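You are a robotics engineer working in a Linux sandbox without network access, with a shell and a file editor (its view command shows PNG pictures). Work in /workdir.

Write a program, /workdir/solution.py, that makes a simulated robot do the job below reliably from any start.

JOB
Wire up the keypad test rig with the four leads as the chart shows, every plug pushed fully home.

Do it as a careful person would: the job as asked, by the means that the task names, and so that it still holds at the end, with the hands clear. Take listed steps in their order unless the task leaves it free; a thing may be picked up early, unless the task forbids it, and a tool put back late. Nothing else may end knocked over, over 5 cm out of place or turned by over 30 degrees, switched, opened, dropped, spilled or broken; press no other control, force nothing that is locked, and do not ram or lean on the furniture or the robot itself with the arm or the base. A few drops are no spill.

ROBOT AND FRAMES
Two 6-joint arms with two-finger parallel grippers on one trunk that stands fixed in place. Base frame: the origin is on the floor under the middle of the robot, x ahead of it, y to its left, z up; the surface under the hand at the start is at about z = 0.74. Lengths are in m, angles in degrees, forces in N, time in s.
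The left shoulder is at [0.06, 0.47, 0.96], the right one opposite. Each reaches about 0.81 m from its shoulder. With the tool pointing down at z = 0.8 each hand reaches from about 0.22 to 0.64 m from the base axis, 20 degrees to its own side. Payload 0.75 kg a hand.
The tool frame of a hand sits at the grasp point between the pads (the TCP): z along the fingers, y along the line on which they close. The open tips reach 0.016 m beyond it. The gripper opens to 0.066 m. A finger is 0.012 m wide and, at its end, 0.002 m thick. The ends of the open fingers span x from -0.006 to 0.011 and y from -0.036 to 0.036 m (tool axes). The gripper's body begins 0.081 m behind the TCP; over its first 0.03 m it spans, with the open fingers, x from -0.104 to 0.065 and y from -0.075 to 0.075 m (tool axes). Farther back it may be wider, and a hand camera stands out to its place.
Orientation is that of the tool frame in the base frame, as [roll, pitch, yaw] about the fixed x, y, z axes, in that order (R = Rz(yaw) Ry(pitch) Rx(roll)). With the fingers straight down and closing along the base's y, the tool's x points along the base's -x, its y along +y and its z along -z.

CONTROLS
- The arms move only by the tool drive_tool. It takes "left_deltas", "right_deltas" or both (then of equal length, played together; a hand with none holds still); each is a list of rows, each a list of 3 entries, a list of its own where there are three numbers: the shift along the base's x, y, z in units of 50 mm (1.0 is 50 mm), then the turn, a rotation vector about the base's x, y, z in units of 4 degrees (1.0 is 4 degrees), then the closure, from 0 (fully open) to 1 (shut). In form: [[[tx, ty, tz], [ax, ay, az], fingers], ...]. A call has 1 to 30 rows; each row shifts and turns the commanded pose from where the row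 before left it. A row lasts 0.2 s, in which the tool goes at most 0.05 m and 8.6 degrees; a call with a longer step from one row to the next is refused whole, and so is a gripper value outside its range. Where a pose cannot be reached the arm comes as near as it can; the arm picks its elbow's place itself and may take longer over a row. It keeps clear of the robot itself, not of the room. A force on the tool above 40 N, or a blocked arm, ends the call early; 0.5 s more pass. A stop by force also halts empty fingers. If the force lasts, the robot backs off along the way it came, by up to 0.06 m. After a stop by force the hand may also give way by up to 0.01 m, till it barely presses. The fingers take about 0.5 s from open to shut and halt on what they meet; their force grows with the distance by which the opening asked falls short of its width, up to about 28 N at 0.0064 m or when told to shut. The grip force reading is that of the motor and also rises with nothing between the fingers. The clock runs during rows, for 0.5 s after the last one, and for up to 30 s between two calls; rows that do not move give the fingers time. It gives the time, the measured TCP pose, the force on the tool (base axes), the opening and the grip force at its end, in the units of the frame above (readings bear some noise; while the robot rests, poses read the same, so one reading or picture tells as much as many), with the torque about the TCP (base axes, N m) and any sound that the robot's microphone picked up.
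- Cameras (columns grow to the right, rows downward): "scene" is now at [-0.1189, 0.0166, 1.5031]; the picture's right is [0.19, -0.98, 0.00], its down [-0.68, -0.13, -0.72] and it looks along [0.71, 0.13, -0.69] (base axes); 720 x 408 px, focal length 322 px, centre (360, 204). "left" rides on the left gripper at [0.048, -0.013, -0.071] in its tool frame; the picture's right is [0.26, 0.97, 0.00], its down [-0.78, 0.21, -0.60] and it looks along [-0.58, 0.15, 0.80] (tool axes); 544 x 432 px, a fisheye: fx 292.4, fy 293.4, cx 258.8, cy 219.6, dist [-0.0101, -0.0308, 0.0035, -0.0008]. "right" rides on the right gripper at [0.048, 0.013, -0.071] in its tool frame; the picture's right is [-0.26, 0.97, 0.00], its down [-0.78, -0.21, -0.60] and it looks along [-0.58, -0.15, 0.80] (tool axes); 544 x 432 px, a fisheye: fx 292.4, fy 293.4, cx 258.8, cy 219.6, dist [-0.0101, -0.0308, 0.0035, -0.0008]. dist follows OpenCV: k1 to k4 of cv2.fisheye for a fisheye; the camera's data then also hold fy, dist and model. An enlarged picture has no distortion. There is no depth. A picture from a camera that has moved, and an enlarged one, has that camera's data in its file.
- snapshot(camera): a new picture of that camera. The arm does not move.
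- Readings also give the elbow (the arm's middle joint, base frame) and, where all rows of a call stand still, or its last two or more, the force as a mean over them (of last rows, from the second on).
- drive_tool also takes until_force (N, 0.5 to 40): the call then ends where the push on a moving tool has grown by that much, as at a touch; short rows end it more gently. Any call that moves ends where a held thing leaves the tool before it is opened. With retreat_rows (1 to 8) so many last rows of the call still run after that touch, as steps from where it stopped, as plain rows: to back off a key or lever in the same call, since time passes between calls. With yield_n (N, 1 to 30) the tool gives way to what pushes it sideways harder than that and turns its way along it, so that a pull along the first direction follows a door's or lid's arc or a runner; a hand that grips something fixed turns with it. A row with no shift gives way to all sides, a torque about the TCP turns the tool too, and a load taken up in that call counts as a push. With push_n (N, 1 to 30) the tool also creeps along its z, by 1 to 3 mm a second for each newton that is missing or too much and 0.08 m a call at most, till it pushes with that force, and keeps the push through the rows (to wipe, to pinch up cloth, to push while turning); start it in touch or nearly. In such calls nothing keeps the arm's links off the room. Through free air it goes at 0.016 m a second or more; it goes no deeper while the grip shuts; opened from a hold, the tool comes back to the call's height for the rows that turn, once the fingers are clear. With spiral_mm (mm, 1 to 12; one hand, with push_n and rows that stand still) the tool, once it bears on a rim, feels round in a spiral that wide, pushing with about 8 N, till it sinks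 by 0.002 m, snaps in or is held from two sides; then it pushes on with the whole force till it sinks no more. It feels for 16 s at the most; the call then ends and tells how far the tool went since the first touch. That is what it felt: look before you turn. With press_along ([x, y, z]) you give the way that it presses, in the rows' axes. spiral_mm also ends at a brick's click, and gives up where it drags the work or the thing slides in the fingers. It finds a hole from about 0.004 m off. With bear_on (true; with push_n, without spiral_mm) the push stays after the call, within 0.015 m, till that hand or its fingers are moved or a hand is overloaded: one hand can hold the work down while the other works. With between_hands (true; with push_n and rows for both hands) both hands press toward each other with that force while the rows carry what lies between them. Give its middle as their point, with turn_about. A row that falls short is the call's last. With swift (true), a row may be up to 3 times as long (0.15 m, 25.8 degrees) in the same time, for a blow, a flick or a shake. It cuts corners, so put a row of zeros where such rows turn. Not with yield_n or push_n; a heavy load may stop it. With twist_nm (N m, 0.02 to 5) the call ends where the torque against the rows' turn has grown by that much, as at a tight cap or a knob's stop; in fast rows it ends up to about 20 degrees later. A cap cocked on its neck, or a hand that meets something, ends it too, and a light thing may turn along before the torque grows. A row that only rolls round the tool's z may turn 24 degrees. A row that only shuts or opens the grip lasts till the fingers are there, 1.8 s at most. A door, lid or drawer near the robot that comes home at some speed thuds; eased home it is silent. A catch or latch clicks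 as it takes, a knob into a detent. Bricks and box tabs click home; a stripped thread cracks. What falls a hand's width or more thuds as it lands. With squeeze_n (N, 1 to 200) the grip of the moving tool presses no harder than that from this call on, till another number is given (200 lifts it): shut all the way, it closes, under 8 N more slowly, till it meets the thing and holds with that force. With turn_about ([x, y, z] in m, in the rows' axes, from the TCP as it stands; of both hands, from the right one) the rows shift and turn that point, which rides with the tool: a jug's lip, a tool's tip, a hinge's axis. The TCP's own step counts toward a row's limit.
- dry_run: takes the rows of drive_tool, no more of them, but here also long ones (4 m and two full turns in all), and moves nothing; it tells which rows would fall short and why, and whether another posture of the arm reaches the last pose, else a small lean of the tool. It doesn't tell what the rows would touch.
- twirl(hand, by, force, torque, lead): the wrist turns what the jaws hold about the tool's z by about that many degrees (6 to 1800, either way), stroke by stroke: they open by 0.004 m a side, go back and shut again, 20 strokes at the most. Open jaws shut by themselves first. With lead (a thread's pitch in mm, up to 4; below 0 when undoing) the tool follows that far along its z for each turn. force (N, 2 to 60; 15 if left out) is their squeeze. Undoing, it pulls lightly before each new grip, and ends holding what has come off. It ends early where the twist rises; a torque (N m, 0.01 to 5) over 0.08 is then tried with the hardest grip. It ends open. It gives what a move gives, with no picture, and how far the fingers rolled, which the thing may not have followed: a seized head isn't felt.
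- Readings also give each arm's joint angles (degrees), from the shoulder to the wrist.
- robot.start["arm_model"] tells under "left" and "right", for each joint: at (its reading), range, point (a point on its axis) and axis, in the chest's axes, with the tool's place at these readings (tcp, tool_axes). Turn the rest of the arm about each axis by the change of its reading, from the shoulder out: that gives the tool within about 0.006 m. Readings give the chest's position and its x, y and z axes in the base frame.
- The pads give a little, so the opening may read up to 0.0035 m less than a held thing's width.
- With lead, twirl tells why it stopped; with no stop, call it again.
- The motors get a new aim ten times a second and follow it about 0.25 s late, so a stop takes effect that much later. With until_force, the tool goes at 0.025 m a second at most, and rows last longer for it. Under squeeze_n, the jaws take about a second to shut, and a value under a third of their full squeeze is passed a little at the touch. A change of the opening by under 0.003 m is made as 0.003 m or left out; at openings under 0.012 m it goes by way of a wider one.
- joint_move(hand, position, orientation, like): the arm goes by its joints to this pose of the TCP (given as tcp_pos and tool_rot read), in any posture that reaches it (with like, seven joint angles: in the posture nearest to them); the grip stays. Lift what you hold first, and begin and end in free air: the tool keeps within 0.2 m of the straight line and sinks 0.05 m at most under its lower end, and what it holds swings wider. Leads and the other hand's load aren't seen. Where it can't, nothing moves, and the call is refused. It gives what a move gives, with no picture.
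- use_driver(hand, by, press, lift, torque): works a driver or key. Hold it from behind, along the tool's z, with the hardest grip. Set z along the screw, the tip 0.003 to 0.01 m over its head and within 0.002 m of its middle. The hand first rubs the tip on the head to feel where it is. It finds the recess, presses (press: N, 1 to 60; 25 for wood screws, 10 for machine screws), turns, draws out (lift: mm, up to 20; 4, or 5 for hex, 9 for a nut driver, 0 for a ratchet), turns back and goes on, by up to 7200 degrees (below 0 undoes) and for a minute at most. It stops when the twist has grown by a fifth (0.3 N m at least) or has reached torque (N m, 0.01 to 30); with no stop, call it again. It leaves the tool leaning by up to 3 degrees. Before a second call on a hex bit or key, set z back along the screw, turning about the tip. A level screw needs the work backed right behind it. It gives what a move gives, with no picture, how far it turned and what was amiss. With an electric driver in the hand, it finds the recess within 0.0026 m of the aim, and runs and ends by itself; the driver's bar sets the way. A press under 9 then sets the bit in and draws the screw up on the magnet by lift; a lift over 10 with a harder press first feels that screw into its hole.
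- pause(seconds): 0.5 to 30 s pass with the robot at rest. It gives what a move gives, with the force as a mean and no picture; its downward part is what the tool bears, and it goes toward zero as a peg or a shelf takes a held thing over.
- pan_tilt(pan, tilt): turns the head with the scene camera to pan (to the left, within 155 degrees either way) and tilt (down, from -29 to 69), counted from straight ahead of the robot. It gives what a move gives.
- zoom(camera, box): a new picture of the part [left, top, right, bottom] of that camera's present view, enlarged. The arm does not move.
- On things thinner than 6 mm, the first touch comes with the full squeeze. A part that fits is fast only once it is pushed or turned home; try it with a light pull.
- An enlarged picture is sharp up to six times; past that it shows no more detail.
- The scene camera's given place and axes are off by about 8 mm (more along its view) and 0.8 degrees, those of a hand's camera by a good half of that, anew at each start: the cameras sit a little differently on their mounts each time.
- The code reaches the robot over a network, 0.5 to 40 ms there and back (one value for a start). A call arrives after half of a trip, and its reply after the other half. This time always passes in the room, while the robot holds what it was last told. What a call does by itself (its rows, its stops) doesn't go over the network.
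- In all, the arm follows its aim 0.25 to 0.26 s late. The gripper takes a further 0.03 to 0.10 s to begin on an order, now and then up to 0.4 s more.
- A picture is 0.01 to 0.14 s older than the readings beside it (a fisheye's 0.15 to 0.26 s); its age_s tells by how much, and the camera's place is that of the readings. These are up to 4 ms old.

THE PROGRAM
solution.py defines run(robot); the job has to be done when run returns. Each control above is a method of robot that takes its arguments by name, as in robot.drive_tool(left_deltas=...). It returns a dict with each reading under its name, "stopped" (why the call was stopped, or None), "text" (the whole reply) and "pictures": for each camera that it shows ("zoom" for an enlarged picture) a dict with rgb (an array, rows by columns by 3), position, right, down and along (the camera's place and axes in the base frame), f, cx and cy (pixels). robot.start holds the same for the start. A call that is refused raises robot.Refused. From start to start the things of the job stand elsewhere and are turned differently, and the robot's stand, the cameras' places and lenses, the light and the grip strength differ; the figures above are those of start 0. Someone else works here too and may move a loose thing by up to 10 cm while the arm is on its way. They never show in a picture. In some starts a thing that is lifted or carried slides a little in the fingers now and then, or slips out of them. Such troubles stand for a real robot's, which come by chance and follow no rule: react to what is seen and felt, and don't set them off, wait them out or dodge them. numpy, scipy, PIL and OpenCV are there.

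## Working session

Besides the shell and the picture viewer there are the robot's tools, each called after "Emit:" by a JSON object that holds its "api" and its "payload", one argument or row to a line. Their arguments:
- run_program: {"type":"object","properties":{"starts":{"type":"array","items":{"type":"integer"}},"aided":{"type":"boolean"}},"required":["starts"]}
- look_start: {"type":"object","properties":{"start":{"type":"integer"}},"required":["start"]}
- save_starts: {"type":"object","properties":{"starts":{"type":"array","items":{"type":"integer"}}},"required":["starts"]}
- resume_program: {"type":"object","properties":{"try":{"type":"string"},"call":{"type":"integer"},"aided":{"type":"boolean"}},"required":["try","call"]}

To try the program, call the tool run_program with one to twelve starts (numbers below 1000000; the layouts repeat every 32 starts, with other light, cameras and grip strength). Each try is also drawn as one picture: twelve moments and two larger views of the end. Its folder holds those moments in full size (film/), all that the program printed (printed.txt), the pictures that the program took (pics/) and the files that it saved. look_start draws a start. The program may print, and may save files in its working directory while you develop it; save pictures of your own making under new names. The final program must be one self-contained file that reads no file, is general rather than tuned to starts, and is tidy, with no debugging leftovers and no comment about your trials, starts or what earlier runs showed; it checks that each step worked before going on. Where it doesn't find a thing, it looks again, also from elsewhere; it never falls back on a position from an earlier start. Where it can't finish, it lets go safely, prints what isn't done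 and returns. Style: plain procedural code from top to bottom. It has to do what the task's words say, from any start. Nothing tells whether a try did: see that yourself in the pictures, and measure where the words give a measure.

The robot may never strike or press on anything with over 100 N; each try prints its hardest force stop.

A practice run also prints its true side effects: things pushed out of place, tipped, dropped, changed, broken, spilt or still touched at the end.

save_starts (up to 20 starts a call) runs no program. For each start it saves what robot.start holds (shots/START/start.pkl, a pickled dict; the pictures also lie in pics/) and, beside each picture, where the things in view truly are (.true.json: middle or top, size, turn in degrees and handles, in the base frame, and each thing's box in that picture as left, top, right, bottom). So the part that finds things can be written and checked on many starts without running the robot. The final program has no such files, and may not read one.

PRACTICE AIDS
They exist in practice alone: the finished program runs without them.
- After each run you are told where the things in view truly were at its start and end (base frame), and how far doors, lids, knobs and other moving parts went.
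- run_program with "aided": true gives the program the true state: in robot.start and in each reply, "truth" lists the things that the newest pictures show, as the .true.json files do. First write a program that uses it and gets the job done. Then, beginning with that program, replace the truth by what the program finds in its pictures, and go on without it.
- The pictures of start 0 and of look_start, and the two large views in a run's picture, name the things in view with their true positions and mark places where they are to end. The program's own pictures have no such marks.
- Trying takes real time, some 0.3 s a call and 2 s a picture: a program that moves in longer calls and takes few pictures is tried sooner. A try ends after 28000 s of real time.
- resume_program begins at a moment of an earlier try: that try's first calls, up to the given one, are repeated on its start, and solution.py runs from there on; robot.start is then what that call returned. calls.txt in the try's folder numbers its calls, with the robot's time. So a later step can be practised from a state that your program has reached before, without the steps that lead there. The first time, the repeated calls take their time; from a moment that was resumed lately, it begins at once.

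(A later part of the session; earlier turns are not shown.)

```bash
cd /workdir; cut -c1-230 runs/028_start0/log.txt | head -230
```

```text
   6.5  mount 0.99 [2.18 1.3  2.03] [137. 129. 106.]
   9.6  rig 0.75 39 [537.24  61.32 785.  ] [-0.  -0.   0.3] 205 {'red': ['LAMP', '5 V'], 'yellow': ['C', 'ROWS'], 'green': ['TRIG', 'START'], 'blue': ['A', 'COLS']}
   9.6  sockets [[-0.01  0.01  0.01  0.01  0.03  0.04  0.06  0.01 -0.03 -0.07]
 [ 0.05  0.04  0.05  0.05  0.02 -0.    0.02 -0.02 -0.02 -0.07]]
  13.8 #001 reg A 0 16 [526.78 377.67 790.12] [ 1.39 -2.77 -2.79] [-30.3, 14.0]
  15.1 #002 reg A 0 18 [526.09 376.34 788.7 ] [ 1.04 -2.92 -3.57] [-53.4, 9.4]
  17.0 #003 reg C 0 57 [523.65 268.84 790.48] [ 0.82 -2.1  -4.33] [-51.9, 20.4]
  18.4 #004 reg C 0 49 [524.71 272.29 788.93] [ 0.96 -2.16 -4.12] [-44.4, 19.0]
  19.9 #005 reg TRIG 0 42 [523.58 218.12 790.63] [ 0.89 -2.26 -3.95] [-43.5, 26.0]
  21.3 #006 reg TRIG 0 42 [523.95 219.99 789.96] [ 0.95 -2.06 -4.04] [-41.8, 24.5]
  23.0 #007 reg ROWS 0 44 [523.6  124.43 791.89] [ 0.79 -2.55 -3.76] [-37.4, 36.1]
  24.4 #008 reg ROWS 0 41 [523.45 126.46 790.25] [ 0.89 -3.17 -3.65] [-36.6, 35.2]
  25.9 #009 reg COLS 0 65 [523.5   73.01 792.28] [ 0.74 -3.13 -3.39] [-35.2, 42.1]
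  27.3 #010 reg COLS 0 63 [523.33  75.25 791.01] [ 0.89 -3.23 -3.62] [-34.2, 42.1]
  28.9 #011 reg START 0 80 [523.51  22.3  793.  ] [ 0.71 -3.47 -3.27] [-32.6, 49.6]
  30.3 #012 reg START 0 75 [523.04  24.26 791.06] [ 0.85 -3.23 -3.11] [-31.3, 49.5]
  31.8 #013 reg LAMP -15 70 [520.01 -29.23 791.73] [ 0.69 -3.24 -3.08] [-27.5, 37.0]
  33.2 #014 reg LAMP -15 68 [521.01 -28.42 790.86] [ 0.71 -3.35 -3.08] [-24.7, 36.3]
  35.2 #015 reg 5 V -40 58 [ 515.82 -119.48  791.06] [ 0.59 -3.65 -2.94] [-22.0, 13.9]
  36.5 #016 reg 5 V -40 59 [ 515.14 -117.64  789.16] [ 0.67 -3.45 -2.64] [-9.8, 14.7]
  42.8 #017 survey call 46
  42.8    options red [(array([-50.59, 179.45]), -268), (array([ -32.12, -212.92]), -86)] [(np.float64(2.7), 'plug')]
  42.8    options green [(array([-196.14,  342.12]), -270), (array([-190.32, -161.55]), -89)] [(np.float64(0.0), 'plug'), (np.float64(1.0), 'plug')]
  42.8    options yellow [(array([-75.66, 392.87]), -279), (array([-125.57, -105.46]), -91)] [(np.float64(1.0), 'plug')]
  42.8    options blue [(array([-139.01,  343.04]), -270), (array([-135.18, -229.71]), -89)] [(np.float64(0.0), 'plug')]
  42.8  * step green plug TRIG
  52.3 #018 plug green 0.98
  52.3    off [ 1.08 -5.1   5.13] mm [-0.41  0.    0.66] deg
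  53.5 #019 plug green 1.00
  53.5    off [-2.44  1.66 -0.5 ] mm [ 0.19 -2.55 -1.18] deg
  54.5 #020 plug green 0.99
  54.5    off [-1.99  0.16  0.  ] mm [0.76 1.61 0.53] deg
  60.2    down [-0.01 -2.34  0.53] mm [-0.47  0.25 -0.12] deg [-5.6  2.7  6.2]
  61.5    shut 0.0108 [-6.5  3.8  5.2]
  63.7 #021 plug green 0.74
  63.7    held [-0.22 -0.13  0.67] mm [ 0.   -0.73 -0.76] deg
  63.7    draw 0.05 [-156.92  303.     32.76] [-160.    320.     32.76]
  71.1 #022 plug green 0.75
  71.1    held [0.91 0.2  0.16] mm [-0.   -2.34 -0.4 ] deg
  71.1    socket 0.81 [-1.18  0.14]
  71.1    miss [-45.76  -0.81  -0.33] [-59.75 171.2   -0.63] mm [ 0.14 -1.41 -0.  ] deg TRUE [-47.51  -0.55  -0.45   1.    89.  ]
  72.5 #023 plug green 0.71
  72.5    held [1.1  0.2  0.08] mm [ 0.   -2.72 -0.61] deg
  72.5    socket 0.88 [ 1.44 -0.48]
  72.5    miss [-33.72  -2.23   0.35] [-47.72 169.72   0.23] mm [-0.2  -0.68  0.21] deg TRUE [-36.54  -2.55  -0.36   1.    87.  ]
  73.7 #024 plug green 0.70
  73.7    held [ 1.43  0.24 -0.06] mm [ 0.01 -3.03 -0.71] deg
  73.7    socket 0.84 [ 1.26 -0.  ]
  73.7    miss [-25.13  -0.27   0.28] [-39.13 171.77   0.28] mm [-0.03 -0.2  -0.13] deg TRUE [-28.54   0.45   0.64   1.    87.  ]
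  74.9 #025 plug green 0.72
  74.9    held [ 1.42  0.25 -0.06] mm [ 0.01 -2.91 -0.68] deg
  74.9    socket 0.89 [ 0.54 -0.05]
  74.9    miss [-18.97  -0.91  -0.76] [-32.97 171.17  -0.61] mm [ 0.24  0.42 -0.28] deg TRUE [-22.57  -0.55  -0.81   1.    86.  ]
  76.1 #026 plug green 0.75
  76.1    held [ 1.42  0.27 -0.07] mm [ 0.   -2.8  -0.62] deg
  76.1    socket 0.90 [ 0.5 -0.1]
  76.1    miss [-13.69  -1.43  -0.98] [-27.68 170.61  -0.78] mm [ 0.24  0.64 -0.13] deg TRUE [-17.57  -1.55  -0.81   1.    86.  ]
  77.0    swung [-11.73  -0.07  -0.06] [-32.0, 28.4]
  78.2 #027 plug green 0.73
  78.2    held [ 1.42  0.27 -0.09] mm [ 0.   -2.71 -0.63] deg
  78.2    socket 0.84 [ 0.25 -0.52]
  78.2    miss [-8.13 -0.1  -0.1 ] [-22.13 171.88  -0.  ] mm [0.34 0.22 0.12] deg TRUE [-12.57  -0.55   0.19   1.    86.  ]
  79.3 #028 plug green 0.73
  79.3    held [ 1.42  0.27 -0.1 ] mm [ 0.   -2.67 -0.6 ] deg
  79.3    socket 0.85 [0.08 0.1 ]
  79.3    miss [-5.2  -0.87 -0.19] [-19.19 171.1   -0.08] mm [0.34 0.27 0.14] deg TRUE [-9.57 -0.55  0.19  1.   86.  ]
  80.3    swung [-5.1  -0.87 -0.2 ] [-30.9, 28.7]
  81.2    swung [-3.75  1.14 -0.34] [-30.8, 28.7]
  82.1    swung [-2.13  1.56  0.57] [-31.9, 28.6]
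  83.2 #029 plug green 0.74
  83.2    held [ 1.45  0.23 -0.09] mm [ 0.01 -2.76 -0.68] deg
  83.2    socket 0.82 [ 0.32 -0.43]
  83.2    miss [-1.8   1.22  0.93] [-15.8  173.23   0.9 ] mm [ 0.61 -0.32 -0.01] deg TRUE [-6.54  1.45  1.64  1.   87.  ]
  84.2    swung [-2.78  1.18  0.61] [-31.2, 28.8]
  85.1    swung [-4.03 -0.04 -0.38] [-30.2, 28.8]
  87.6    push 3 [ 4.45 -2.43 -2.81] [-11.4   5.7   3. ] [-0.09, -0.04, -0.01] [] TRUE [-0.6  -3.55 -2.27  1.   85.  ]
  90.2    push 6 [ 4.73 -4.74 -5.18] [-20.7   8.1   4.2] [0.0, -0.02, 0.07] [] TRUE [-0.6  -5.55 -5.27  1.   85.  ]
  92.7    push 8 [ 5.06 -5.41 -6.22] [-9.3 -0.4  3.7] [0.36, 0.41, 0.21] [] TRUE [-0.57 -6.55 -5.81  1.   86.  ]
  95.2    push 10 [ 5.44 -6.75 -8.58] [-33.   13.2   7.5] [0.03, 0.03, 0.09] [] TRUE [-0.52 -8.55 -6.91  1.   88.  ]
  97.8    push 12 [  5.68  -6.82 -10.49] [-13.1  -1.    2.8] [0.55, 0.63, 0.4] [] TRUE [-0.51 -8.55 -7.55  1.   91.  ]
 100.3    push 13 [  8.55  -7.34 -14.31] [-26.7   8.9   4.2] [0.27, 0.35, 0.16] [] TRUE [ 0.25 -9.   -7.38  0.   98.  ]
 102.8    push 14 [  8.58  -7.25 -14.25] [-32.1  12.2   1.4] [-0.01, 0.16, 0.09] [] TRUE [  0.18 -10.    -6.93   0.    99.  ]
 105.4    push 14 [ 10.17  -7.52 -15.32] [-20.6   3.7   2.6] [0.55, 0.69, 0.33] [] TRUE [  0.01  -9.89  -7.04  -2.   101.  ]
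 107.9    push 15 [ 13.68  -7.46 -18.21] [-36.3  13.7   1.1] [0.0, -0.02, 0.03] [] TRUE [ -0.08 -10.85  -6.11  -2.   110.  ]
 110.4    push 16 [ 21.74  -9.76 -17.57] [-22.2   5.3   0.1] [0.33, 0.47, 0.16] [] TRUE [ -0.78 -14.9   -2.84  -5.   123.  ]
 112.8  STOP stopped in row 10 (left hand): the force on the tool passed its limit at 40 N (the readings are from after the stop); the commanded pose is now the measured one
 112.8    push 17 [ 26.89 -12.78 -15.9 ] [ 1.2 -0.9  0.5] [-0.05, 0.0, -0.09] ['stops so far: 1, the hardest at 40 N'] TRUE [ -0.28 -17.86  -1.09  -5.   125.  ]
 112.8  * pushed TRIG False 26.89 [ 1.2 -0.9  0.5] TRUE [ -0.28 -17.86  -1.09  -5.   125.  ]
 119.8 #030 plug green 0.24
 119.8    held [-2.53 -0.13  3.47] mm [ 0.   -0.03 -0.55] deg
 127.1  * FAILED
 130.0 #031 survey call 118
 130.0    options red [(array([-49.64, 179.98]), -268), (array([ -32.25, -212.88]), -86)] [(np.float64(-2.3), 'cable'), (np.float64(-1.8), 'cable')]
 130.0    options green [(array([-123.99,  168.36]), 0), (array([-183.13, -170.09]), -69)] [(np.float64(5.0), 'plug'), (np.float64(5.1), 'cable'), (np.float64(5.0), 'cable')]
 130.0    options yellow [(array([-75.51, 392.56]), -280), (array([-125.54, -105.35]), -91)] [(np.float64(1.0), 'plug')]
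 130.0    options blue [(array([-139.01,  343.05]), -270), (array([-135.08, -229.77]), -88)] [(np.float64(0.0), 'plug')]
 130.0  * step red cable (array([-47.85, 122.03]), array([-200.,   20.]))
 138.1 #032   cable 25
 139.2 #033   cable 25
 143.7 #034   cable 25
 143.7    aside -3.23 [-4.9  4.3  6.5]
 145.1    cable gap 0.0028
 164.1 #035 survey call 138
 164.1    options red [(array([-190.36,  103.44]), -259), (array([  -8.11, -235.19]), -63)] [(np.float64(0.0), 'plug')]
 164.1    options green [(array([-123.9 ,  168.39]), 0), (array([-183.14, -170.03]), -69)] [(np.float64(5.0), 'plug'), (np.float64(5.1), 'cable'), (np.float64(5.0), 'cable')]
 164.1    options yellow [(array([-75.47, 392.56]), -280), (array([-125.34, -107.52]), -90)] [(np.float64(1.0), 'plug')]
 164.1    options blue [(array([-139.03,  343.05]), -270), (array([-135.04, -229.75]), -88)] [(np.float64(0.0), 'plug')]
 164.1  * step red plug 5 V
 173.0 #036 plug red 1.00
 173.0    off [ 2.25 -4.52 -0.58] mm [ 0.18 -2.46  0.19] deg
 174.2 #037 plug red 1.00
 174.2    off [-1.44  1.71  0.9 ] mm [-1.11  0.64  0.22] deg
 175.1 #038 plug red 1.00
 175.1    off [-2.13  0.74  1.58] mm [-1.19  1.38  0.19] deg
 181.0    down [-2.55 -1.29  0.67] mm [-0.7   0.82 -0.07] deg [ 0.7 -1.5  8.3]
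 182.3    shut 0.0106 [ 1.5 -5.   9.9]
 184.4 #039 plug red 0.76
 184.4    held [ 3.73  0.15 -0.55] mm [ 0.01 -2.18 -0.36] deg
 184.4    draw 2.51 [-149.07   72.56   18.36] [-220.    320.     18.36]
 197.1 #040 plug red 0.75
 197.1    held [ 4.07  0.29 -0.57] mm [ 0.01 -3.23 -0.35] deg
 197.1    socket 0.16 [ 4.97 -5.4 ]
 197.1    miss [-46.08   0.3   -0.51] [ -56.07 -168.86   -0.65] mm [-39.85  -0.64   0.71] deg TRUE [-48.51   1.    -1.84   0.    88.  ]
 198.5 #041 plug red 0.74
 198.5    held [ 3.89  0.31 -0.5 ] mm [ 0.   -2.96 -0.21] deg
 198.5    socket 0.27 [1.42 0.03]
 198.5    miss [-33.99  -0.16  -0.53] [ -43.99 -169.2    -0.5 ] mm [-40.07   0.32   0.05] deg TRUE [-37.54  -1.42  -0.26  -1.    87.  ]
 199.7 #042 plug red 0.69
 199.7    held [ 4.05  0.27 -0.58] mm [ 0.01 -3.25 -0.34] deg
 199.7    socket 0.36 [1.65 0.28]
 199.7    miss [-25.22  -0.11  -0.12] [ -35.22 -169.13   -0.17] mm [-40.24  -0.14  -0.13] deg TRUE [-28.52  -1.42   1.16  -1.    88.  ]
 200.8 #043 plug red 0.68
 200.8    held [ 4.5   0.34 -0.74] mm [ 0.02 -4.01 -0.47] deg
 200.8    socket 0.36 [ 2.41 -0.2 ]
 200.8    miss [-17.77   0.17   0.04] [ -27.76 -168.97   -0.15] mm [-39.99  -0.94   0.62] deg TRUE [-21.52  -1.42   1.16  -1.    88.  ]
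 202.0 #044 plug red 0.67
 202.0    held [ 4.55  0.31 -0.77] mm [ 0.02 -4.1  -0.51] deg
 202.0    socket 0.33 [ 2.85 -0.72]
 202.0    miss [-13.65   0.12  -0.7 ] [ -23.65 -169.03   -0.9 ] mm [-39.99  -1.04   0.65] deg TRUE [-17.52  -2.42   1.16  -1.    88.  ]
 203.2 #045 plug red 0.68
 203.2    held [ 4.63  0.33 -0.77] mm [ 0.02 -4.54 -0.55] deg
 203.2    socket 0.34 [ 3.36 -0.99]
 203.2    miss [-8.61 -0.45 -0.04] [ -18.61 -169.63   -0.31] mm [-40.    -1.4    0.81] deg TRUE [-13.52  -3.42   2.16  -1.    88.  ]
 204.4 #046 plug red 0.68
 204.4    held [ 4.67  0.32 -0.79] mm [ 0.02 -4.55 -0.55] deg
 204.4    socket 0.28 [ 3.66 -1.16]
 204.4    miss [-4.82  0.15 -0.78] [ -14.82 -169.04   -1.05] mm [-39.99  -1.41   0.91] deg TRUE [-9.52 -2.42  1.16 -1.   88.  ]
 205.4    swung [-4.21 -0.35 -0.5 ] [4.4, 20.7]
 206.5 #047 plug red 0.64
 206.5    held [ 5.51  0.46 -0.98] mm [ 0.07 -6.74 -0.99] deg
 206.5    socket 0.37 [ 3.83 -1.65]
 206.5    miss [-1.35 -0.57 -0.31] [ -11.33 -169.95   -0.91] mm [-40.06  -3.27   1.99] deg TRUE [-6.52 -3.42  2.16 -1.   88.  ]
 207.5    swung [-0.58  0.17 -0.17] [4.7, 21.2]
 210.0    push 3 [ 5.82 -5.89 -3.28] [-18.8  19.8   5.5] [-0.1, -0.02, 0.0] ['stops so far: 1, the hardest at 40 N'] TRUE [-0.53 -9.84  0.16 -2.   88.  ]
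 212.6    push 6 [  6.34 -15.61  -6.17] [-18.2  16.1   4.4] [-0.08, 0.18, 0.11] ['stops so far: 1, the hardest at 40 N'] TRUE [  0.47 -19.84  -2.84  -2.    88.  ]
 215.1    push 8 [  6.85 -24.87  -8.04] [-25.6  24.4   5. ] [-0.03, 0.06, 0.1] ['stops so far: 1, the hardest at 40 N'] TRUE [  0.47 -29.84  -5.84  -2.    88.  ]
 216.6    push 10 [  7.   -27.18  -7.68] [-8.  -0.8  3.2] [0.46, 0.43, -0.05] ['left hand out of reach, approached as far as the arm can: row 5 (row 5: joint 2 at its end (1 is at the shoulder); short by 0.0 m and 0.0 degrees)'] T
 217.4    push 12 [  6.91 -27.32  -7.64] [-20.4  17.1   5.7] [0.2, 0.25, 0.02] ['left hand out of reach, approached as far as the arm can: row 1 (row 1: joint 2 at its end (1 is at the shoulder); short by 0.0 m and 0.0 degrees)'] 
 218.1    push 13 [  6.82 -27.42  -7.54] [-21.4  17.5   4.3] [0.14, 0.16, 0.04] ['left hand out of reach, approached as far as the arm can: row 1 (row 1: joint 2 at its end (1 is at the shoulder); short by 0.0 m and 0.0 degrees)']
 218.8    push 14 [  6.79 -27.75  -7.63] [-22.6  16.8   3.4] [0.03, 0.13, 0.06] ['left hand out of reach, approached as far as the arm can: row 1 (row 1: joint 2 at its end (1 is at the shoulder); short by 0.0 m and 0.0 degrees)']
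 219.6    push 14 [  6.88 -27.81  -7.63] [-14.5   6.4   2.8] [0.17, 0.18, 0.04] ['left hand out of reach, approached as far as the arm can: row 1 (row 1: joint 2 at its end (1 is at the shoulder); short by 0.0 m and 0.0 degrees)']
 220.3    push 15 [  6.96 -27.97  -7.59] [-28.3  23.6   5.2] [-0.07, 0.0, 0.1] ['left hand out of reach, approached as far as the arm can: row 1 (row 1: joint 2 at its end (1 is at the shoulder); short by 0.0 m and 0.0 degrees)'] 
 221.2    push 16 [  6.9  -27.96  -7.68] [-28.4  23.1   4.1] [-0.07, 0.07, 0.06] ['left hand out of reach, approached as far as the arm can: row 2 (row 2: joint 2 at its end (1 is at the shoulder); short by 0.0 m and 0.0 degrees)'
 221.9    push 17 [  7.04 -28.55  -7.65] [ -3.4 -11.    0.8] [0.49, 0.44, 0.05] ['left hand out of reach, approached as far as the arm can: row 1 (row 1: joint 2 at its end (1 is at the shoulder); short by 0.0 m and 0.0 degrees)']
 222.7    push 18 [  6.93 -28.68  -7.58] [-20.   10.1   2.6] [-0.02, 0.04, 0.05] ['left hand out of reach, approached as far as the arm can: row 1 (row 1: joint 2 at its end (1 is at the shoulder); short by 0.0 m and 0.0 degrees)'
 229.3  * pushed 5 V False 6.93 [-1.8 -1.  -2. ] TRUE [ -0.53 -27.84 -15.84  -2.    88.  ]
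 234.2 #048 plug red 0.76
 234.2    held [ 4.37  0.22 -0.52] mm [ 0.05 -4.5  -0.83] deg
 234.2    socket 0.37 [2.28 0.61]
 234.2    miss [-45.84  -0.37   3.46] [ -55.83 -169.24    3.81] mm [-40.18   2.13  -0.99] deg TRUE [-50.61  -1.83   3.91  -2.    85.  ]
 235.6 #049 plug red 0.79
 235.6    held [ 3.84  0.17 -0.31] mm [ 0.03 -3.64 -0.57] deg
 235.6    socket 0.59 [2.16 1.41]
 235.6    miss [-38.2   -3.85  11.24] [ -48.2  -172.72   11.3 ] mm [-40.48   0.49  -0.91] deg TRUE [-41.55  -3.84  12.74  -2.    87.  ]
 237.0 #050 plug red 0.70
 237.0    held [ 3.59  0.14 -0.2 ] mm [ 0.03 -3.32 -0.46] deg
 237.0    socket 0.40 [ 0.38 -1.49]
 237.0    miss [-27.44  -1.23   1.88] [ -37.44 -170.19    1.83] mm [-39.79  -0.14  -0.42] deg TRUE [-29.53  -1.84   3.16  -2.    88.  ]
 238.2 #051 plug red 0.67
 238.2    held [ 3.76  0.14 -0.26] mm [ 0.03 -3.75 -0.52] deg
 238.2    socket 0.37 [ 0.56 -2.78]
 238.2    miss [-18.32  -1.08   0.04] [ -28.32 -170.19   -0.01] mm [-40.43  -0.17   0.44] deg TRUE [-21.52  -1.42   2.16  -1.    88.  ]
 239.4 #052 plug red 0.67
 239.4    held [ 4.24  0.19 -0.45] mm [ 0.04 -4.62 -0.68] deg
 239.4    socket 0.33 [ 1.33 -2.19]
 239.4    miss [-12.81  -1.33   0.34] [ -22.81 -170.52    0.16] mm [-40.34  -0.91   0.9 ] deg TRUE [-16.52  -2.42   3.16  -1.    88.  ]
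 240.4    swung [-11.92  -0.32   0.08] [4.2, 19.5]
 241.5 #053 plug red 0.65
 241.5    held [ 4.26  0.16 -0.45] mm [ 0.05 -4.79 -0.73] deg
 241.5    socket 0.20 [ 1.43 -2.47]
 241.5    miss [-7.61  0.01 -0.31] [ -17.61 -169.25   -0.54] mm [-40.21  -1.14   1.3 ] deg TRUE [-11.52  -1.42   3.16  -1.    88.  ]
 242.7 #054 plug red 0.66
 242.7    held [ 4.71  0.26 -0.6 ] mm [ 0.05 -5.55 -0.81] deg
 242.7    socket 0.23 [ 1.51 -3.08]
 242.7    miss [-5.22 -0.42  0.06] [ -15.21 -169.76   -0.27] mm [-40.13  -1.75   1.76] deg TRUE [-9.52 -1.42  3.16 -1.   88.  ]
 243.9 #055 plug red 0.65
 243.9    held [ 4.94  0.27 -0.68] mm [ 0.08 -6.4  -1.05] deg
 243.9    socket 0.15 [ 8.16 -1.57]
 243.9    miss [-1.28  0.06 -0.92] [ -11.26 -169.34   -1.39] mm [-40.14  -2.56   2.12] deg TRUE [-5.52 -1.42  3.16 -1.   88.  ]
 244.9    swung [-0.32 -0.59 -0.56] [5.4, 21.6]
 245.8    swung [ 2.78 -0.48  1.8 ] [4.0, 20.8]
 246.7    swung [-0.46  0.45 -2.13] [5.0, 21.6]
 249.2    push 3 [ 4.67 -5.44 -3.74] [-18.1  19.6   5. ] [-0.13, -0.07, 0.05] ['stops so far: 1, the hardest at 40 N'] TRUE [-0.54 -8.42 -0.26 -1.   87.  ]
 251.7    push 6 [  5.05 -14.29  -5.73] [-14.9  11.6   3.5] [0.27, 0.24, 0.07] ['stops so far: 1, the hardest at 40 N'] TRUE [ -0.52 -16.42  -1.84  -1.    88.  ]
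 254.3    push 8 [  5.39 -22.2   -7.91] [-26.   24.6   5. ] [-0.05, -0.03, 0.05] ['stops so far: 1, the hardest at 40 N'] TRUE [  0.47 -24.84  -3.84  -2.    88.  ]
 256.8    push 10 [  5.51 -27.59  -9.25] [-28.2  24.4   5. ] [0.0, -0.02, 0.01] ['stops so far: 1, the hardest at 40 N'] TRUE [  0.48 -30.42  -5.84  -1.    88.  ]
 257.9    push 12 [  5.67 -28.32  -8.87] [-11.3   2.9   3.9] [0.5, 0.38, -0.04] ['left hand out of reach, approached as far as the arm can: row 3 (row 3: joint 2 at its end (1 is at the shoulder); short by 0.0 m and 0.0 degrees)']
 258.7    push 13 [  5.58 -28.5   -8.89] [-10.5  -1.    3.2] [0.45, 0.39, 0.03] ['left hand out of reach, approached as far as the arm can: row 1 (row 1: joint 2 at its end (1 is at the shoulder); short by 0.0 m and 0.0 degrees)']
 259.4    push 14 [  5.5  -28.6   -8.83] [-17.4  13.5   3.6] [0.29, 0.41, -0.13] ['left hand out of reach, approached as far as the arm can: row 1 (row 1: joint 2 at its end (1 is at the shoulder); short by 0.0 m and 0.0 degrees)'
 260.1    push 14 [  5.51 -28.78  -8.74] [-21.4  14.    2.8] [-0.01, 0.09, 0.07] ['left hand out of reach, approached as far as the arm can: row 1 (row 1: joint 2 at its end (1 is at the shoulder); short by 0.0 m and 0.0 degrees)'
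 260.9    push 15 [  5.48 -28.75  -8.7 ] [-28.4  22.5   3.6] [-0.05, 0.05, 0.05] ['left hand out of reach, approached as far as the arm can: row 1 (row 1: joint 2 at its end (1 is at the shoulder); short by 0.0 m and 0.0 degrees)'
 261.6    push 16 [  5.55 -28.87  -8.7 ] [-28.4  23.5   3.9] [-0.07, 0.03, 0.01] ['left hand out of reach, approached as far as the arm can: row 1 (row 1: joint 2 at its end (1 is at the shoulder); short by 0.0 m and 0.0 degrees)'
 262.3    push 17 [  5.65 -28.78  -8.79] [-28.   23.5   5.9] [0.14, 0.25, -0.11] ['left hand out of reach, approached as far as the arm can: row 1 (row 1: joint 2 at its end (1 is at the shoulder); short by 0.0 m and 0.0 degrees)'
 263.0    push 18 [  5.65 -28.88  -8.79] [-22.3  13.1   3.9] [0.29, 0.27, -0.03] ['left hand out of reach, approached as far as the arm can: row 1 (row 1: joint 2 at its end (1 is at the shoulder); short by 0.0 m and 0.0 degrees)'
 269.7  * pushed 5 V False 5.65 [-0.2 -4.  -2.7] TRUE [ -0.52 -32.42  -6.84  -1.    88.  ]
 274.5 #056 plug red 0.78
 274.5    held [ 3.58  0.18 -0.12] mm [ 0.03 -3.81 -0.49] deg
 274.5    socket 0.40 [ 0.36 -1.04]
 274.5    miss [-44.58  -0.29   4.47] [ -54.57 -169.15    4.85] mm [-40.32   2.32  -0.95] deg TRUE [-47.61   0.17   5.91  -2.    85.  ]
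 275.7 #057 plug red 0.75
 275.7    held [ 3.35  0.14 -0.03] mm [ 0.02 -3.43 -0.35] deg
 275.7    socket 0.61 [ 0.08 -0.55]
 275.7    miss [-34.75  -0.9   13.27] [ -44.75 -169.87   13.26] mm [-40.36   0.11  -0.41] deg TRUE [-38.52  -0.42  14.16  -1.    88.  ]
 277.1 #058 plug red 0.72
 277.1    held [3.26 0.11 0.04] mm [ 0.02 -3.33 -0.37] deg
 277.1    socket 0.41 [ 0.01 -0.68]
 277.1    miss [-29.6   -3.58   1.26] [ -39.6  -172.51    1.21] mm [-39.99  -0.15  -0.61] deg TRUE [-32.53  -3.84   2.16  -2.    88.  ]
 278.3 #059 plug red 0.67
 278.3    held [3.25 0.07 0.04] mm [ 0.02 -3.54 -0.4 ] deg
 278.3    socket 0.31 [ 0.33 -0.89]
```

View /workdir/runs/028_start0/film.png

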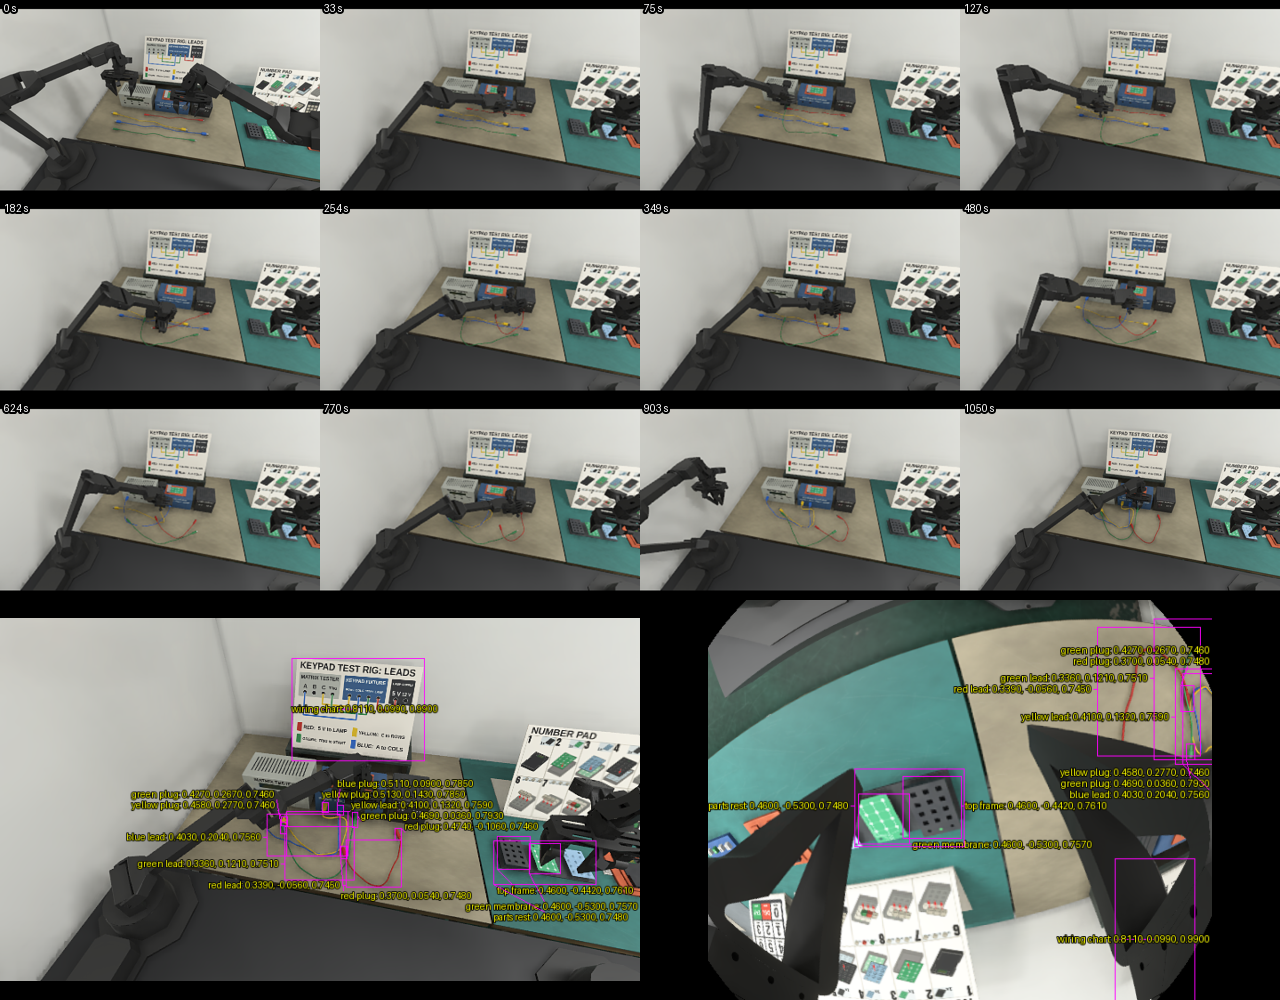

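```bash
cd /workdir; grep -v -e 'held ' -e ' plug [a-z]* [01]\.' -e options runs/028_start0/log.txt | awk '$1>370' | sed "s/\['stops so far[^]]*\]//; s/\['left hand out[^]]*\]/OOR/" | grep -v -e 'socket ' | cut -c1-150 | awk '$1<700' | head -150
```

```text
 370.1    push 15 [  5.35 -27.88  -8.07] [-12.3   1.5   3.2] [0.39, 0.35, 0.0] OOR TRUE [  0.47 -30.84  -4.84  -2.    88.  ]
 370.8    push 16 [  5.44 -28.1   -8.1 ] [-29.5  24.    5.9] [-0.09, 0.01, 0.08] OOR TRUE [  0.47 -31.84  -4.84  -2.    88.  ]
 371.5    push 17 [  5.39 -28.23  -8.15] [-29.2  23.6   4.6] [-0.08, 0.04, 0.08] OOR TRUE [  0.47 -31.84  -4.84  -2.    88.  ]
 372.3    push 18 [  5.48 -28.29  -8.16] [-18.7   9.8   3.3] [0.12, 0.17, 0.01] OOR TRUE [  0.45 -32.26  -4.84  -3.    88.  ]
 379.1  * pushed 5 V False 5.48 [-5.2  3.  -0.8] TRUE [ -0.55 -20.84 -24.26  -2.    87.  ]
 389.1  * FAILED
 393.6 #080 survey call 400
 393.6  * step blue plug A
 402.1    off [ 4.79 -4.66  1.51] mm [ 0.18 -0.84 -0.31] deg
 403.3    off [-1.98  1.21  1.04] mm [0.54 1.17 0.01] deg
 404.3    off [-0.18  1.02 -0.85] mm [ 0.55 -0.19  0.11] deg
 410.0    down [ 0.21 -1.08  0.54] mm [ 0.11 -0.01 -0.11] deg [-8.6  4.3  6.6]
 411.3    shut 0.0152 [-3.4  2.1  3.8]
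 413.2    draw 1.66 [-136.44  310.23   32.5 ] [-220.   440.    32.5]
 422.6    miss [-45.13   1.02  -0.24] [-58.13 329.01  -0.22] mm [-0.23 -0.17  0.03] deg TRUE [-46.01   0.44  -1.55   1.    91.  ]
 423.8    miss [-33.56  -2.81   0.19] [-46.56 325.15   0.11] mm [-0.61 -0.55  0.12] deg TRUE [-35.01  -3.56  -0.55   1.    91.  ]
 425.0    miss [-26.32  -0.93  -0.42] [-39.32 326.99  -0.36] mm [0.16 0.06 0.31] deg TRUE [-28.01  -1.56  -0.55   1.    91.  ]
 426.2    miss [-18.95  -0.4   -0.42] [-31.95 327.55  -0.41] mm [ 0.32 -0.17  0.21] deg TRUE [-20.01  -0.56   0.45   1.    91.  ]
 427.4    miss [-12.69  -1.29  -1.03] [-25.69 326.61  -0.95] mm [0.51 0.13 0.38] deg TRUE [-15.01  -1.56  -0.55   1.    91.  ]
 428.4    swung [-11.72  -0.12  -0.78] [-39.6, 12.9]
 429.5    miss [-7.33 -1.42  0.22] [-20.33 326.56   0.27] mm [ 0.61 -0.02  0.08] deg TRUE [-9.01 -1.56  0.45  1.   91.  ]
 430.4    swung [-7.37  0.34  0.18] [-38.2, 13.5]
 431.6    miss [-5.57  0.21 -0.26] [-18.57 328.13  -0.15] mm [1.05 0.25 0.32] deg TRUE [-8.01 -0.56  0.45  1.   91.  ]
 432.7    miss [-2.24  0.14  0.01] [-15.24 328.01   0.15] mm [1.42 0.41 0.54] deg TRUE [-4.01 -0.56  0.45  1.   91.  ]
 435.3    push 3 [ 5.3   1.3  -1.27] [-6.   0.3  2.9] [0.0, 0.0, 0.11]  TRUE [ 3.    0.45  0.    1.   90.  ]
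 437.9    push 6 [10.02  1.7  -1.65] [-21.2   4.1   7.2] [-0.06, -0.1, 0.02]  TRUE [ 7.99 -0.56  0.45  1.   91.  ]
 440.4    push 8 [11.32  1.88 -1.52] [-15.5   2.2  -0.9] [-0.07, -0.04, 0.0]  TRUE [ 8.99 -0.56 -0.55  1.   91.  ]
 442.9    push 10 [14.91  2.56 -1.74] [-23.3   4.6   3.7] [-0.01, 0.12, -0.08] ['heard: snap'] TRUE [11.99  0.44  0.45  1.   91.  ]
 449.8  * pushed A True 14.91 [ 2.3 -1.5  2.1] TRUE [11.99  0.44  0.45  1.   91.  ]
 456.1 #093 survey call 452
 456.1  * step blue plug COLS
 465.1    off [-1.47 -0.02 -4.72] mm [ 0.35 -0.49 -1.46] deg
 466.3    off [ 0.73 -2.72  0.85] mm [-0.14  0.35 -0.17] deg
 467.3    off [ 1.23 -0.22  0.56] mm [ 0.72 -0.91 -0.05] deg
 473.0    down [-2.07 -1.45  1.88] mm [-0.25  0.54 -0.27] deg [-4.9  8.3  7.8]
 474.3    shut 0.0152 [-1.5  3.4  7.6]
 482.9    miss [-47.58  -1.66   0.5 ] [-60.58  24.32   0.42] mm [ 0.26 -0.36  0.29] deg TRUE [-50.  -1.   0.   0.  90.]
 484.3    miss [-34.73  -0.21  -0.7 ] [-47.73  25.69  -0.78] mm [-0.26 -0.37  0.61] deg TRUE [-37.  -1.   0.   0.  90.]
 485.5    miss [-25.35  -0.07  -0.16] [-38.35  25.92  -0.21] mm [ 0.12 -0.23  0.22] deg TRUE [-28.    -1.     0.55   0.    89.  ]
 486.7    miss [-18.68  -0.63  -0.34] [-31.68  25.36  -0.36] mm [-0.14 -0.07  0.22] deg TRUE [-22.    -2.     0.55   0.    89.  ]
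 487.9    miss [-13.58  -1.69   0.17] [-26.58  24.35   0.3 ] mm [ 0.06  0.59 -0.01] deg TRUE [-17.01  -2.44   1.55  -1.    89.  ]
 488.9    swung [-13.15  -1.71   0.31] [-28.9, 46.6]
 489.8    swung [-12.19  -0.41   0.6 ] [-29.3, 46.8]
 490.9    miss [-9.29  0.86 -0.29] [-22.29  26.84  -0.16] mm [0.48 0.57 0.28] deg TRUE [-12.     0.     0.55   0.    89.  ]
 491.9    swung [-8.5   0.27  0.24] [-28.7, 47.3]
 493.0    miss [-6.07 -0.35  0.37] [-19.07  25.61   0.43] mm [0.34 0.26 0.34] deg TRUE [-9.   -1.    1.55  0.   89.  ]
 494.2    miss [-2.51 -1.07  0.09] [-15.51  24.9    0.28] mm [0.35 0.85 0.28] deg TRUE [-6.   -2.    1.55  0.   89.  ]
 495.2    swung [-1.68 -0.32 -0.03] [-28.3, 47.8]
 497.7    push 3 [ 5.91  1.02 -1.52] [-3.1  1.   2.9] [0.19, 0.06, 0.27]  TRUE [ 2.98  0.    0.11  0.   88.  ]
 500.2    push 6 [11.    1.2  -2.24] [-25.5  20.9   8.4] [-0.06, -0.21, 0.19]  TRUE [ 7.98 -0.11 -0.45  2.   89.  ]
 502.8    push 8 [11.85  1.04 -2.41] [-2.8 -8.3  2.5] [0.46, 0.18, 0.33]  TRUE [ 7.98 -0.11  0.    2.   90.  ]
 504.1  STOP stopped in row 5 (left hand): the force on the tool passed its limit at 40 N (the readings are from after the stop); the commanded pose i
 504.1    push 10 [14.64  1.34 -2.77] [ 6.  -7.2 -1.6] [-0.14, 0.02, -0.07] ['heard: snap'] TRUE [10.98 -0.11  0.    2.   90.  ]
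 505.4  * pushed COLS True 14.64 [ 3.7 -4.2 -0.8] TRUE [10.98 -0.11  0.    2.   90.  ]
 512.8 #106 survey call 502
 512.8  * step yellow plug ROWS
 521.9    off [-1.72  0.9  -5.09] mm [ 0.85  0.7  -2.4 ] deg
 523.1    off [ 1.14 -1.99  0.54] mm [-0.99 -0.47 -0.09] deg
 524.0    off [-0.04 -0.46 -0.78] mm [ 0.   -0.58 -0.2 ] deg
 529.8    down [-2.57 -1.96  0.62] mm [-0.59  0.47  0.05] deg [-4.7  7.1  7.7]
 531.1    shut 0.0152 [-3.1  2.9  5.9]
 533.0    draw 3.32 [-132.53  -63.96   17.06] [-132.53  -63.96   17.06]
 540.6    miss [-47.67   2.57   7.51] [-60.67  80.64   7.37] mm [ 0.53 -0.7  -0.18] deg TRUE [-49.   2.   7.   0.  90.]
 542.0    miss [-33.49  -1.05   1.02] [-46.49  76.93   1.12] mm [-0.1   0.36  0.21] deg TRUE [-35.  -2.   1.   0.  90.]
 543.2    miss [-26.12  -0.95  -0.24] [-39.12  77.02  -0.11] mm [-0.08  0.48  0.28] deg TRUE [-28.  -2.   0.   0.  90.]
 544.4    miss [-19.15  -0.08  -0.2 ] [-32.15  77.93  -0.18] mm [ 0.26 -0.02  0.11] deg TRUE [-21.  -0.   0.   0.  90.]
 545.6    miss [-13.15  -1.67   0.43] [-26.15  76.37   0.42] mm [ 0.24 -0.14 -0.07] deg TRUE [-15.    -2.45   1.    -1.    90.  ]
 546.6    swung [-12.45  -1.78   0.3 ] [-33.4, 32.8]
 547.5    swung [-11.92   0.22   0.47] [-34.0, 33.2]
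 548.6    miss [-9.86  1.01 -0.08] [-22.86  79.06  -0.14] mm [ 0.39 -0.35 -0.11] deg TRUE [-12.     0.55   0.    -1.    90.  ]
 549.6    swung [-9.36  0.8  -0.07] [-33.1, 33.4]
 550.7    miss [-5.68 -0.41 -0.28] [-18.68  77.7   -0.37] mm [ 0.15 -0.5  -0.34] deg TRUE [-8.   -1.45  0.   -1.   90.  ]
 551.9    miss [-1.92 -0.4   0.09] [-14.92  77.74  -0.01] mm [ 0.19 -0.56 -0.46] deg TRUE [-4.   -1.45  0.   -1.   90.  ]
 554.5    push 3 [ 2.16 -2.4  -2.58] [-11.9   8.    3.2] [-0.03, -0.07, 0.0]  TRUE [-0.01 -3.44 -2.45 -1.   89.  ]
 557.0    push 6 [ 2.43 -4.15 -3.91] [-13.3   5.9   5.5] [0.03, -0.02, 0.17]  TRUE [-0.   -5.45 -3.   -1.   90.  ]
 559.6    push 8 [ 2.49 -6.76 -5.  ] [-26.6  15.1   6.2] [0.05, -0.02, 0.24]  TRUE [-1.   -8.45 -4.   -1.   90.  ]
 562.8  * pushed ROWS False 2.49 [-5.2  1.   2.1] TRUE [-1.   -8.45 -4.   -1.   90.  ]
 567.1    miss [-44.62   2.61   0.43] [-57.62  80.56   0.37] mm [-0.11 -0.35  0.37] deg TRUE [-46.   2.   0.   0.  90.]
 568.2    miss [-38.28  -2.27   6.63] [-51.27  75.78   6.53] mm [-0.37 -0.55 -0.08] deg TRUE [-40.    -3.45   7.    -1.    90.  ]
 569.6    miss [-24.99  -1.35   1.06] [-37.99  76.63   1.15] mm [-0.38  0.33  0.21] deg TRUE [-27.  -2.   2.   0.  90.]
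 570.8    miss [-20.19  -0.22  -0.91] [-33.19  77.87  -0.84] mm [-0.13  0.19 -0.26] deg TRUE [-22.    -1.45   0.    -1.    90.  ]
 572.1    miss [-13.16  -1.07  -0.18] [-26.16  77.    -0.16] mm [ 0.22 -0.   -0.17] deg TRUE [-15.    -1.45   0.    -1.    90.  ]
 573.0    swung [-12.75  -1.3   -0.19] [-31.7, 33.6]
 574.0    swung [-12.33   0.    -0.43] [-32.0, 33.9]
 575.1    miss [-7.92 -0.81  0.28] [-20.92  77.27   0.2 ] mm [ 0.47 -0.46 -0.22] deg TRUE [-10.    -1.45   1.    -1.    90.  ]
 576.0    swung [-7.47  0.43 -1.16] [-32.1, 34.4]
 577.0    swung [-7.01  0.33 -0.62] [-32.1, 34.5]
 578.1    miss [-4.57  0.08 -0.02] [-17.57  78.12  -0.09] mm [ 0.57 -0.4  -0.03] deg TRUE [-7.   -0.45  0.   -1.   90.  ]
 579.3    miss [-1.5   0.17  0.32] [-14.49  78.26   0.19] mm [ 0.47 -0.65 -0.26] deg TRUE [-4.   -0.45  1.   -1.   90.  ]
 581.9    push 3 [ 2.43 -1.8  -1.78] [-10.9   7.8   4.1] [-0.09, 0.02, -0.02]  TRUE [-0.   -3.45 -1.   -1.   90.  ]
 584.4    push 6 [ 2.42 -4.3  -3.81] [-20.5  12.6   5.7] [0.02, -0.09, 0.05]  TRUE [-0.   -5.45 -3.   -1.   90.  ]
 586.9    push 8 [ 2.71 -5.99 -4.21] [-4.4 -2.4  1. ] [0.34, 0.24, 0.31]  TRUE [-1. -7. -3.  0. 90.]
 586.9  * pushed ROWS False 2.71 [-4.4 -2.4  1. ] TRUE [-1. -7. -3.  0. 90.]
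 591.4    miss [-44.49   2.53   1.58] [-57.49  80.48   1.35] mm [ 0.18 -1.1   0.34] deg TRUE [-46.     2.     1.45   0.    91.  ]
 592.7    miss [-37.54  -2.96   7.97] [-50.54  75.1    7.94] mm [-0.53 -0.23 -0.17] deg TRUE [-40.    -4.45   8.    -1.    90.  ]
 594.0    miss [-26.65  -1.45  -0.46] [-39.65  76.54  -0.27] mm [-0.23  0.76  0.14] deg TRUE [-28.  -2.   1.   0.  90.]
 595.2    miss [-19.57  -1.17   0.05] [-32.57  76.85   0.18] mm [0.15 0.46 0.05] deg TRUE [-22.    -1.45   1.    -1.    90.  ]
 596.4    miss [-12.47  -1.42   0.9 ] [-25.47  76.59   0.81] mm [ 0.25 -0.45  0.07] deg TRUE [-15.    -2.45   1.    -1.    90.  ]
 597.4    swung [-11.94  -1.63   1.03] [-31.4, 34.5]
 598.3    swung [-12.77  -0.88   0.38] [-31.1, 34.8]
 599.4    miss [-9.52  0.1  -1.11] [-22.52  78.04  -1.11] mm [ 0.52 -0.06  0.39] deg TRUE [-12.  -1.   0.   0.  90.]
 600.4    swung [-8.39  0.31 -0.37] [-30.1, 35.7]
 601.5    miss [-5.02 -0.01 -0.49] [-18.02  78.    -0.41] mm [0.63 0.27 0.08] deg TRUE [-8.   -0.45  0.   -1.   90.  ]
 602.7    miss [-1.63  0.27 -0.24] [-14.63  78.29  -0.16] mm [0.51 0.27 0.06] deg TRUE [-4.   -0.45  1.   -1.   90.  ]
 605.3    push 3 [ 2.53 -2.9  -3.91] [-19.8  13.7   6.8] [0.0, -0.09, 0.09]  TRUE [-0.01 -4.44 -3.45 -1.   89.  ]
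 607.9    push 6 [ 2.63 -5.48 -6.88] [-7.1 -1.3  2.8] [0.34, 0.36, 0.36]  TRUE [-1. -7. -5.  0. 90.]
 610.4    push 8 [ 2.62 -8.76 -8.69] [-24.1  12.3   5.3] [0.13, 0.08, 0.23]  TRUE [ -1. -10.  -7.   0.  90.]
 614.7  * pushed ROWS False 2.62 [ 0.7 -6.   0.8] TRUE [ -1. -10.  -7.   0.  90.]
 619.2    miss [-45.17   3.54   2.01] [-58.16  81.58   1.59] mm [ 0.15 -1.91 -0.02] deg TRUE [-47.02   3.     1.89   0.    92.  ]
 620.6    miss [-37.12  -4.73   6.68] [-50.12  73.35   6.61] mm [-0.66 -0.38 -0.25] deg TRUE [-40.    -5.45   7.    -1.    90.  ]
 622.0    miss [-26.25   0.08   0.85] [-39.25  78.07   0.93] mm [-0.01  0.24  0.16] deg TRUE [-29.  -0.   2.   0.  90.]
 623.1    miss [-19.71  -0.93  -0.38] [-32.71  77.07  -0.35] mm [0.15 0.06 0.14] deg TRUE [-23.    -1.45   1.    -1.    90.  ]
 624.3    miss [-12.82  -2.28  -0.39] [-25.82  75.75  -0.31] mm [ 0.24  0.27 -0.  ] deg TRUE [-16.    -3.45   1.    -1.    90.  ]
 625.3    swung [-12.03  -1.6   -0.18] [-27.4, 36.3]
 626.2    swung [-10.7   -0.52   0.52] [-28.0, 36.4]
 627.3    miss [-9.47  0.89  0.14] [-22.47  78.83   0.1 ] mm [ 0.65 -0.26  0.38] deg TRUE [-13.  -0.   1.   0.  90.]
 628.3    swung [-9.26  0.8   0.23] [-27.9, 36.6]
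 629.2    swung [-8.66  0.53 -0.2 ] [-27.9, 36.7]
 630.3    miss [-6.37 -0.57 -0.09] [-19.37  77.4   -0.12] mm [ 0.64 -0.24  0.3 ] deg TRUE [-9. -1.  1.  0. 90.]
 631.5    miss [-1.89 -1.6  -0.11] [-14.89  76.4   -0.01] mm [0.36 0.33 0.16] deg TRUE [-5.   -2.45  1.   -1.   90.  ]
 632.5    swung [-1.25 -0.66 -0.26] [-27.0, 37.4]
 633.4    swung [-1.06 -0.46 -0.27] [-27.1, 37.4]
 635.9    push 3 [ 6.51  1.42 -0.97] [-14.2  11.7   5.3] [-0.06, -0.14, 0.16]  TRUE [ 2.98 -0.44  0.11 -1.   88.  ]
 638.5    push 6 [10.72  1.7  -1.39] [-3.7 -2.4  4.3] [0.34, 0.21, 0.25]  TRUE [ 7.98 -0.    0.11  0.   88.  ]
 641.0    push 8 [11.74  1.92 -1.74] [-30.5  18.6   8.2] [0.06, -0.15, 0.17]  TRUE [ 7.98 -0.    0.11  0.   88.  ]
 643.5    push 10 [15.81  2.02 -1.59] [-10.4  -0.8   2.7] [0.44, 0.36, 0.32] ['heard: snap'] TRUE [13.   -0.   -0.45  0.   89.  ]
 644.7  STOP stopped in row 4 (left hand): the force on the tool passed its limit at 40 N (the readings are from after the stop); the commanded pose i
 644.7  * pushed ROWS True 15.81 [ 3.5 -4.4  2.2] TRUE [13. -0.  0.  0. 90.]
 651.8 #143 survey call 642
 651.8  * step yellow cable (array([-81.49, 242.25]), array([-180.,  140.]))
 660.0 #144   cable 25
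 661.2 #145   cable 25
 665.7 #146   cable 25
 665.7    aside -5.23 [-6.3  2.   7.4]
 672.3 #147   cable 25
 672.3    aside -1.46 [1.3 0.3 3.1]
 673.6    cable gap 0.0028
 688.9 #148 survey call 666
 688.9  * step red plug 5 V
 695.6    off [-2.5  -5.62  2.66] mm [ 0.78 -0.56 -0.56] deg
 696.8    off [-2.48  1.28 -0.35] mm [-0.43  1.41 -0.2 ] deg
 697.8    off [ 0.32  0.71 -0.66] mm [-0.44 -0.   -0.12] deg
```

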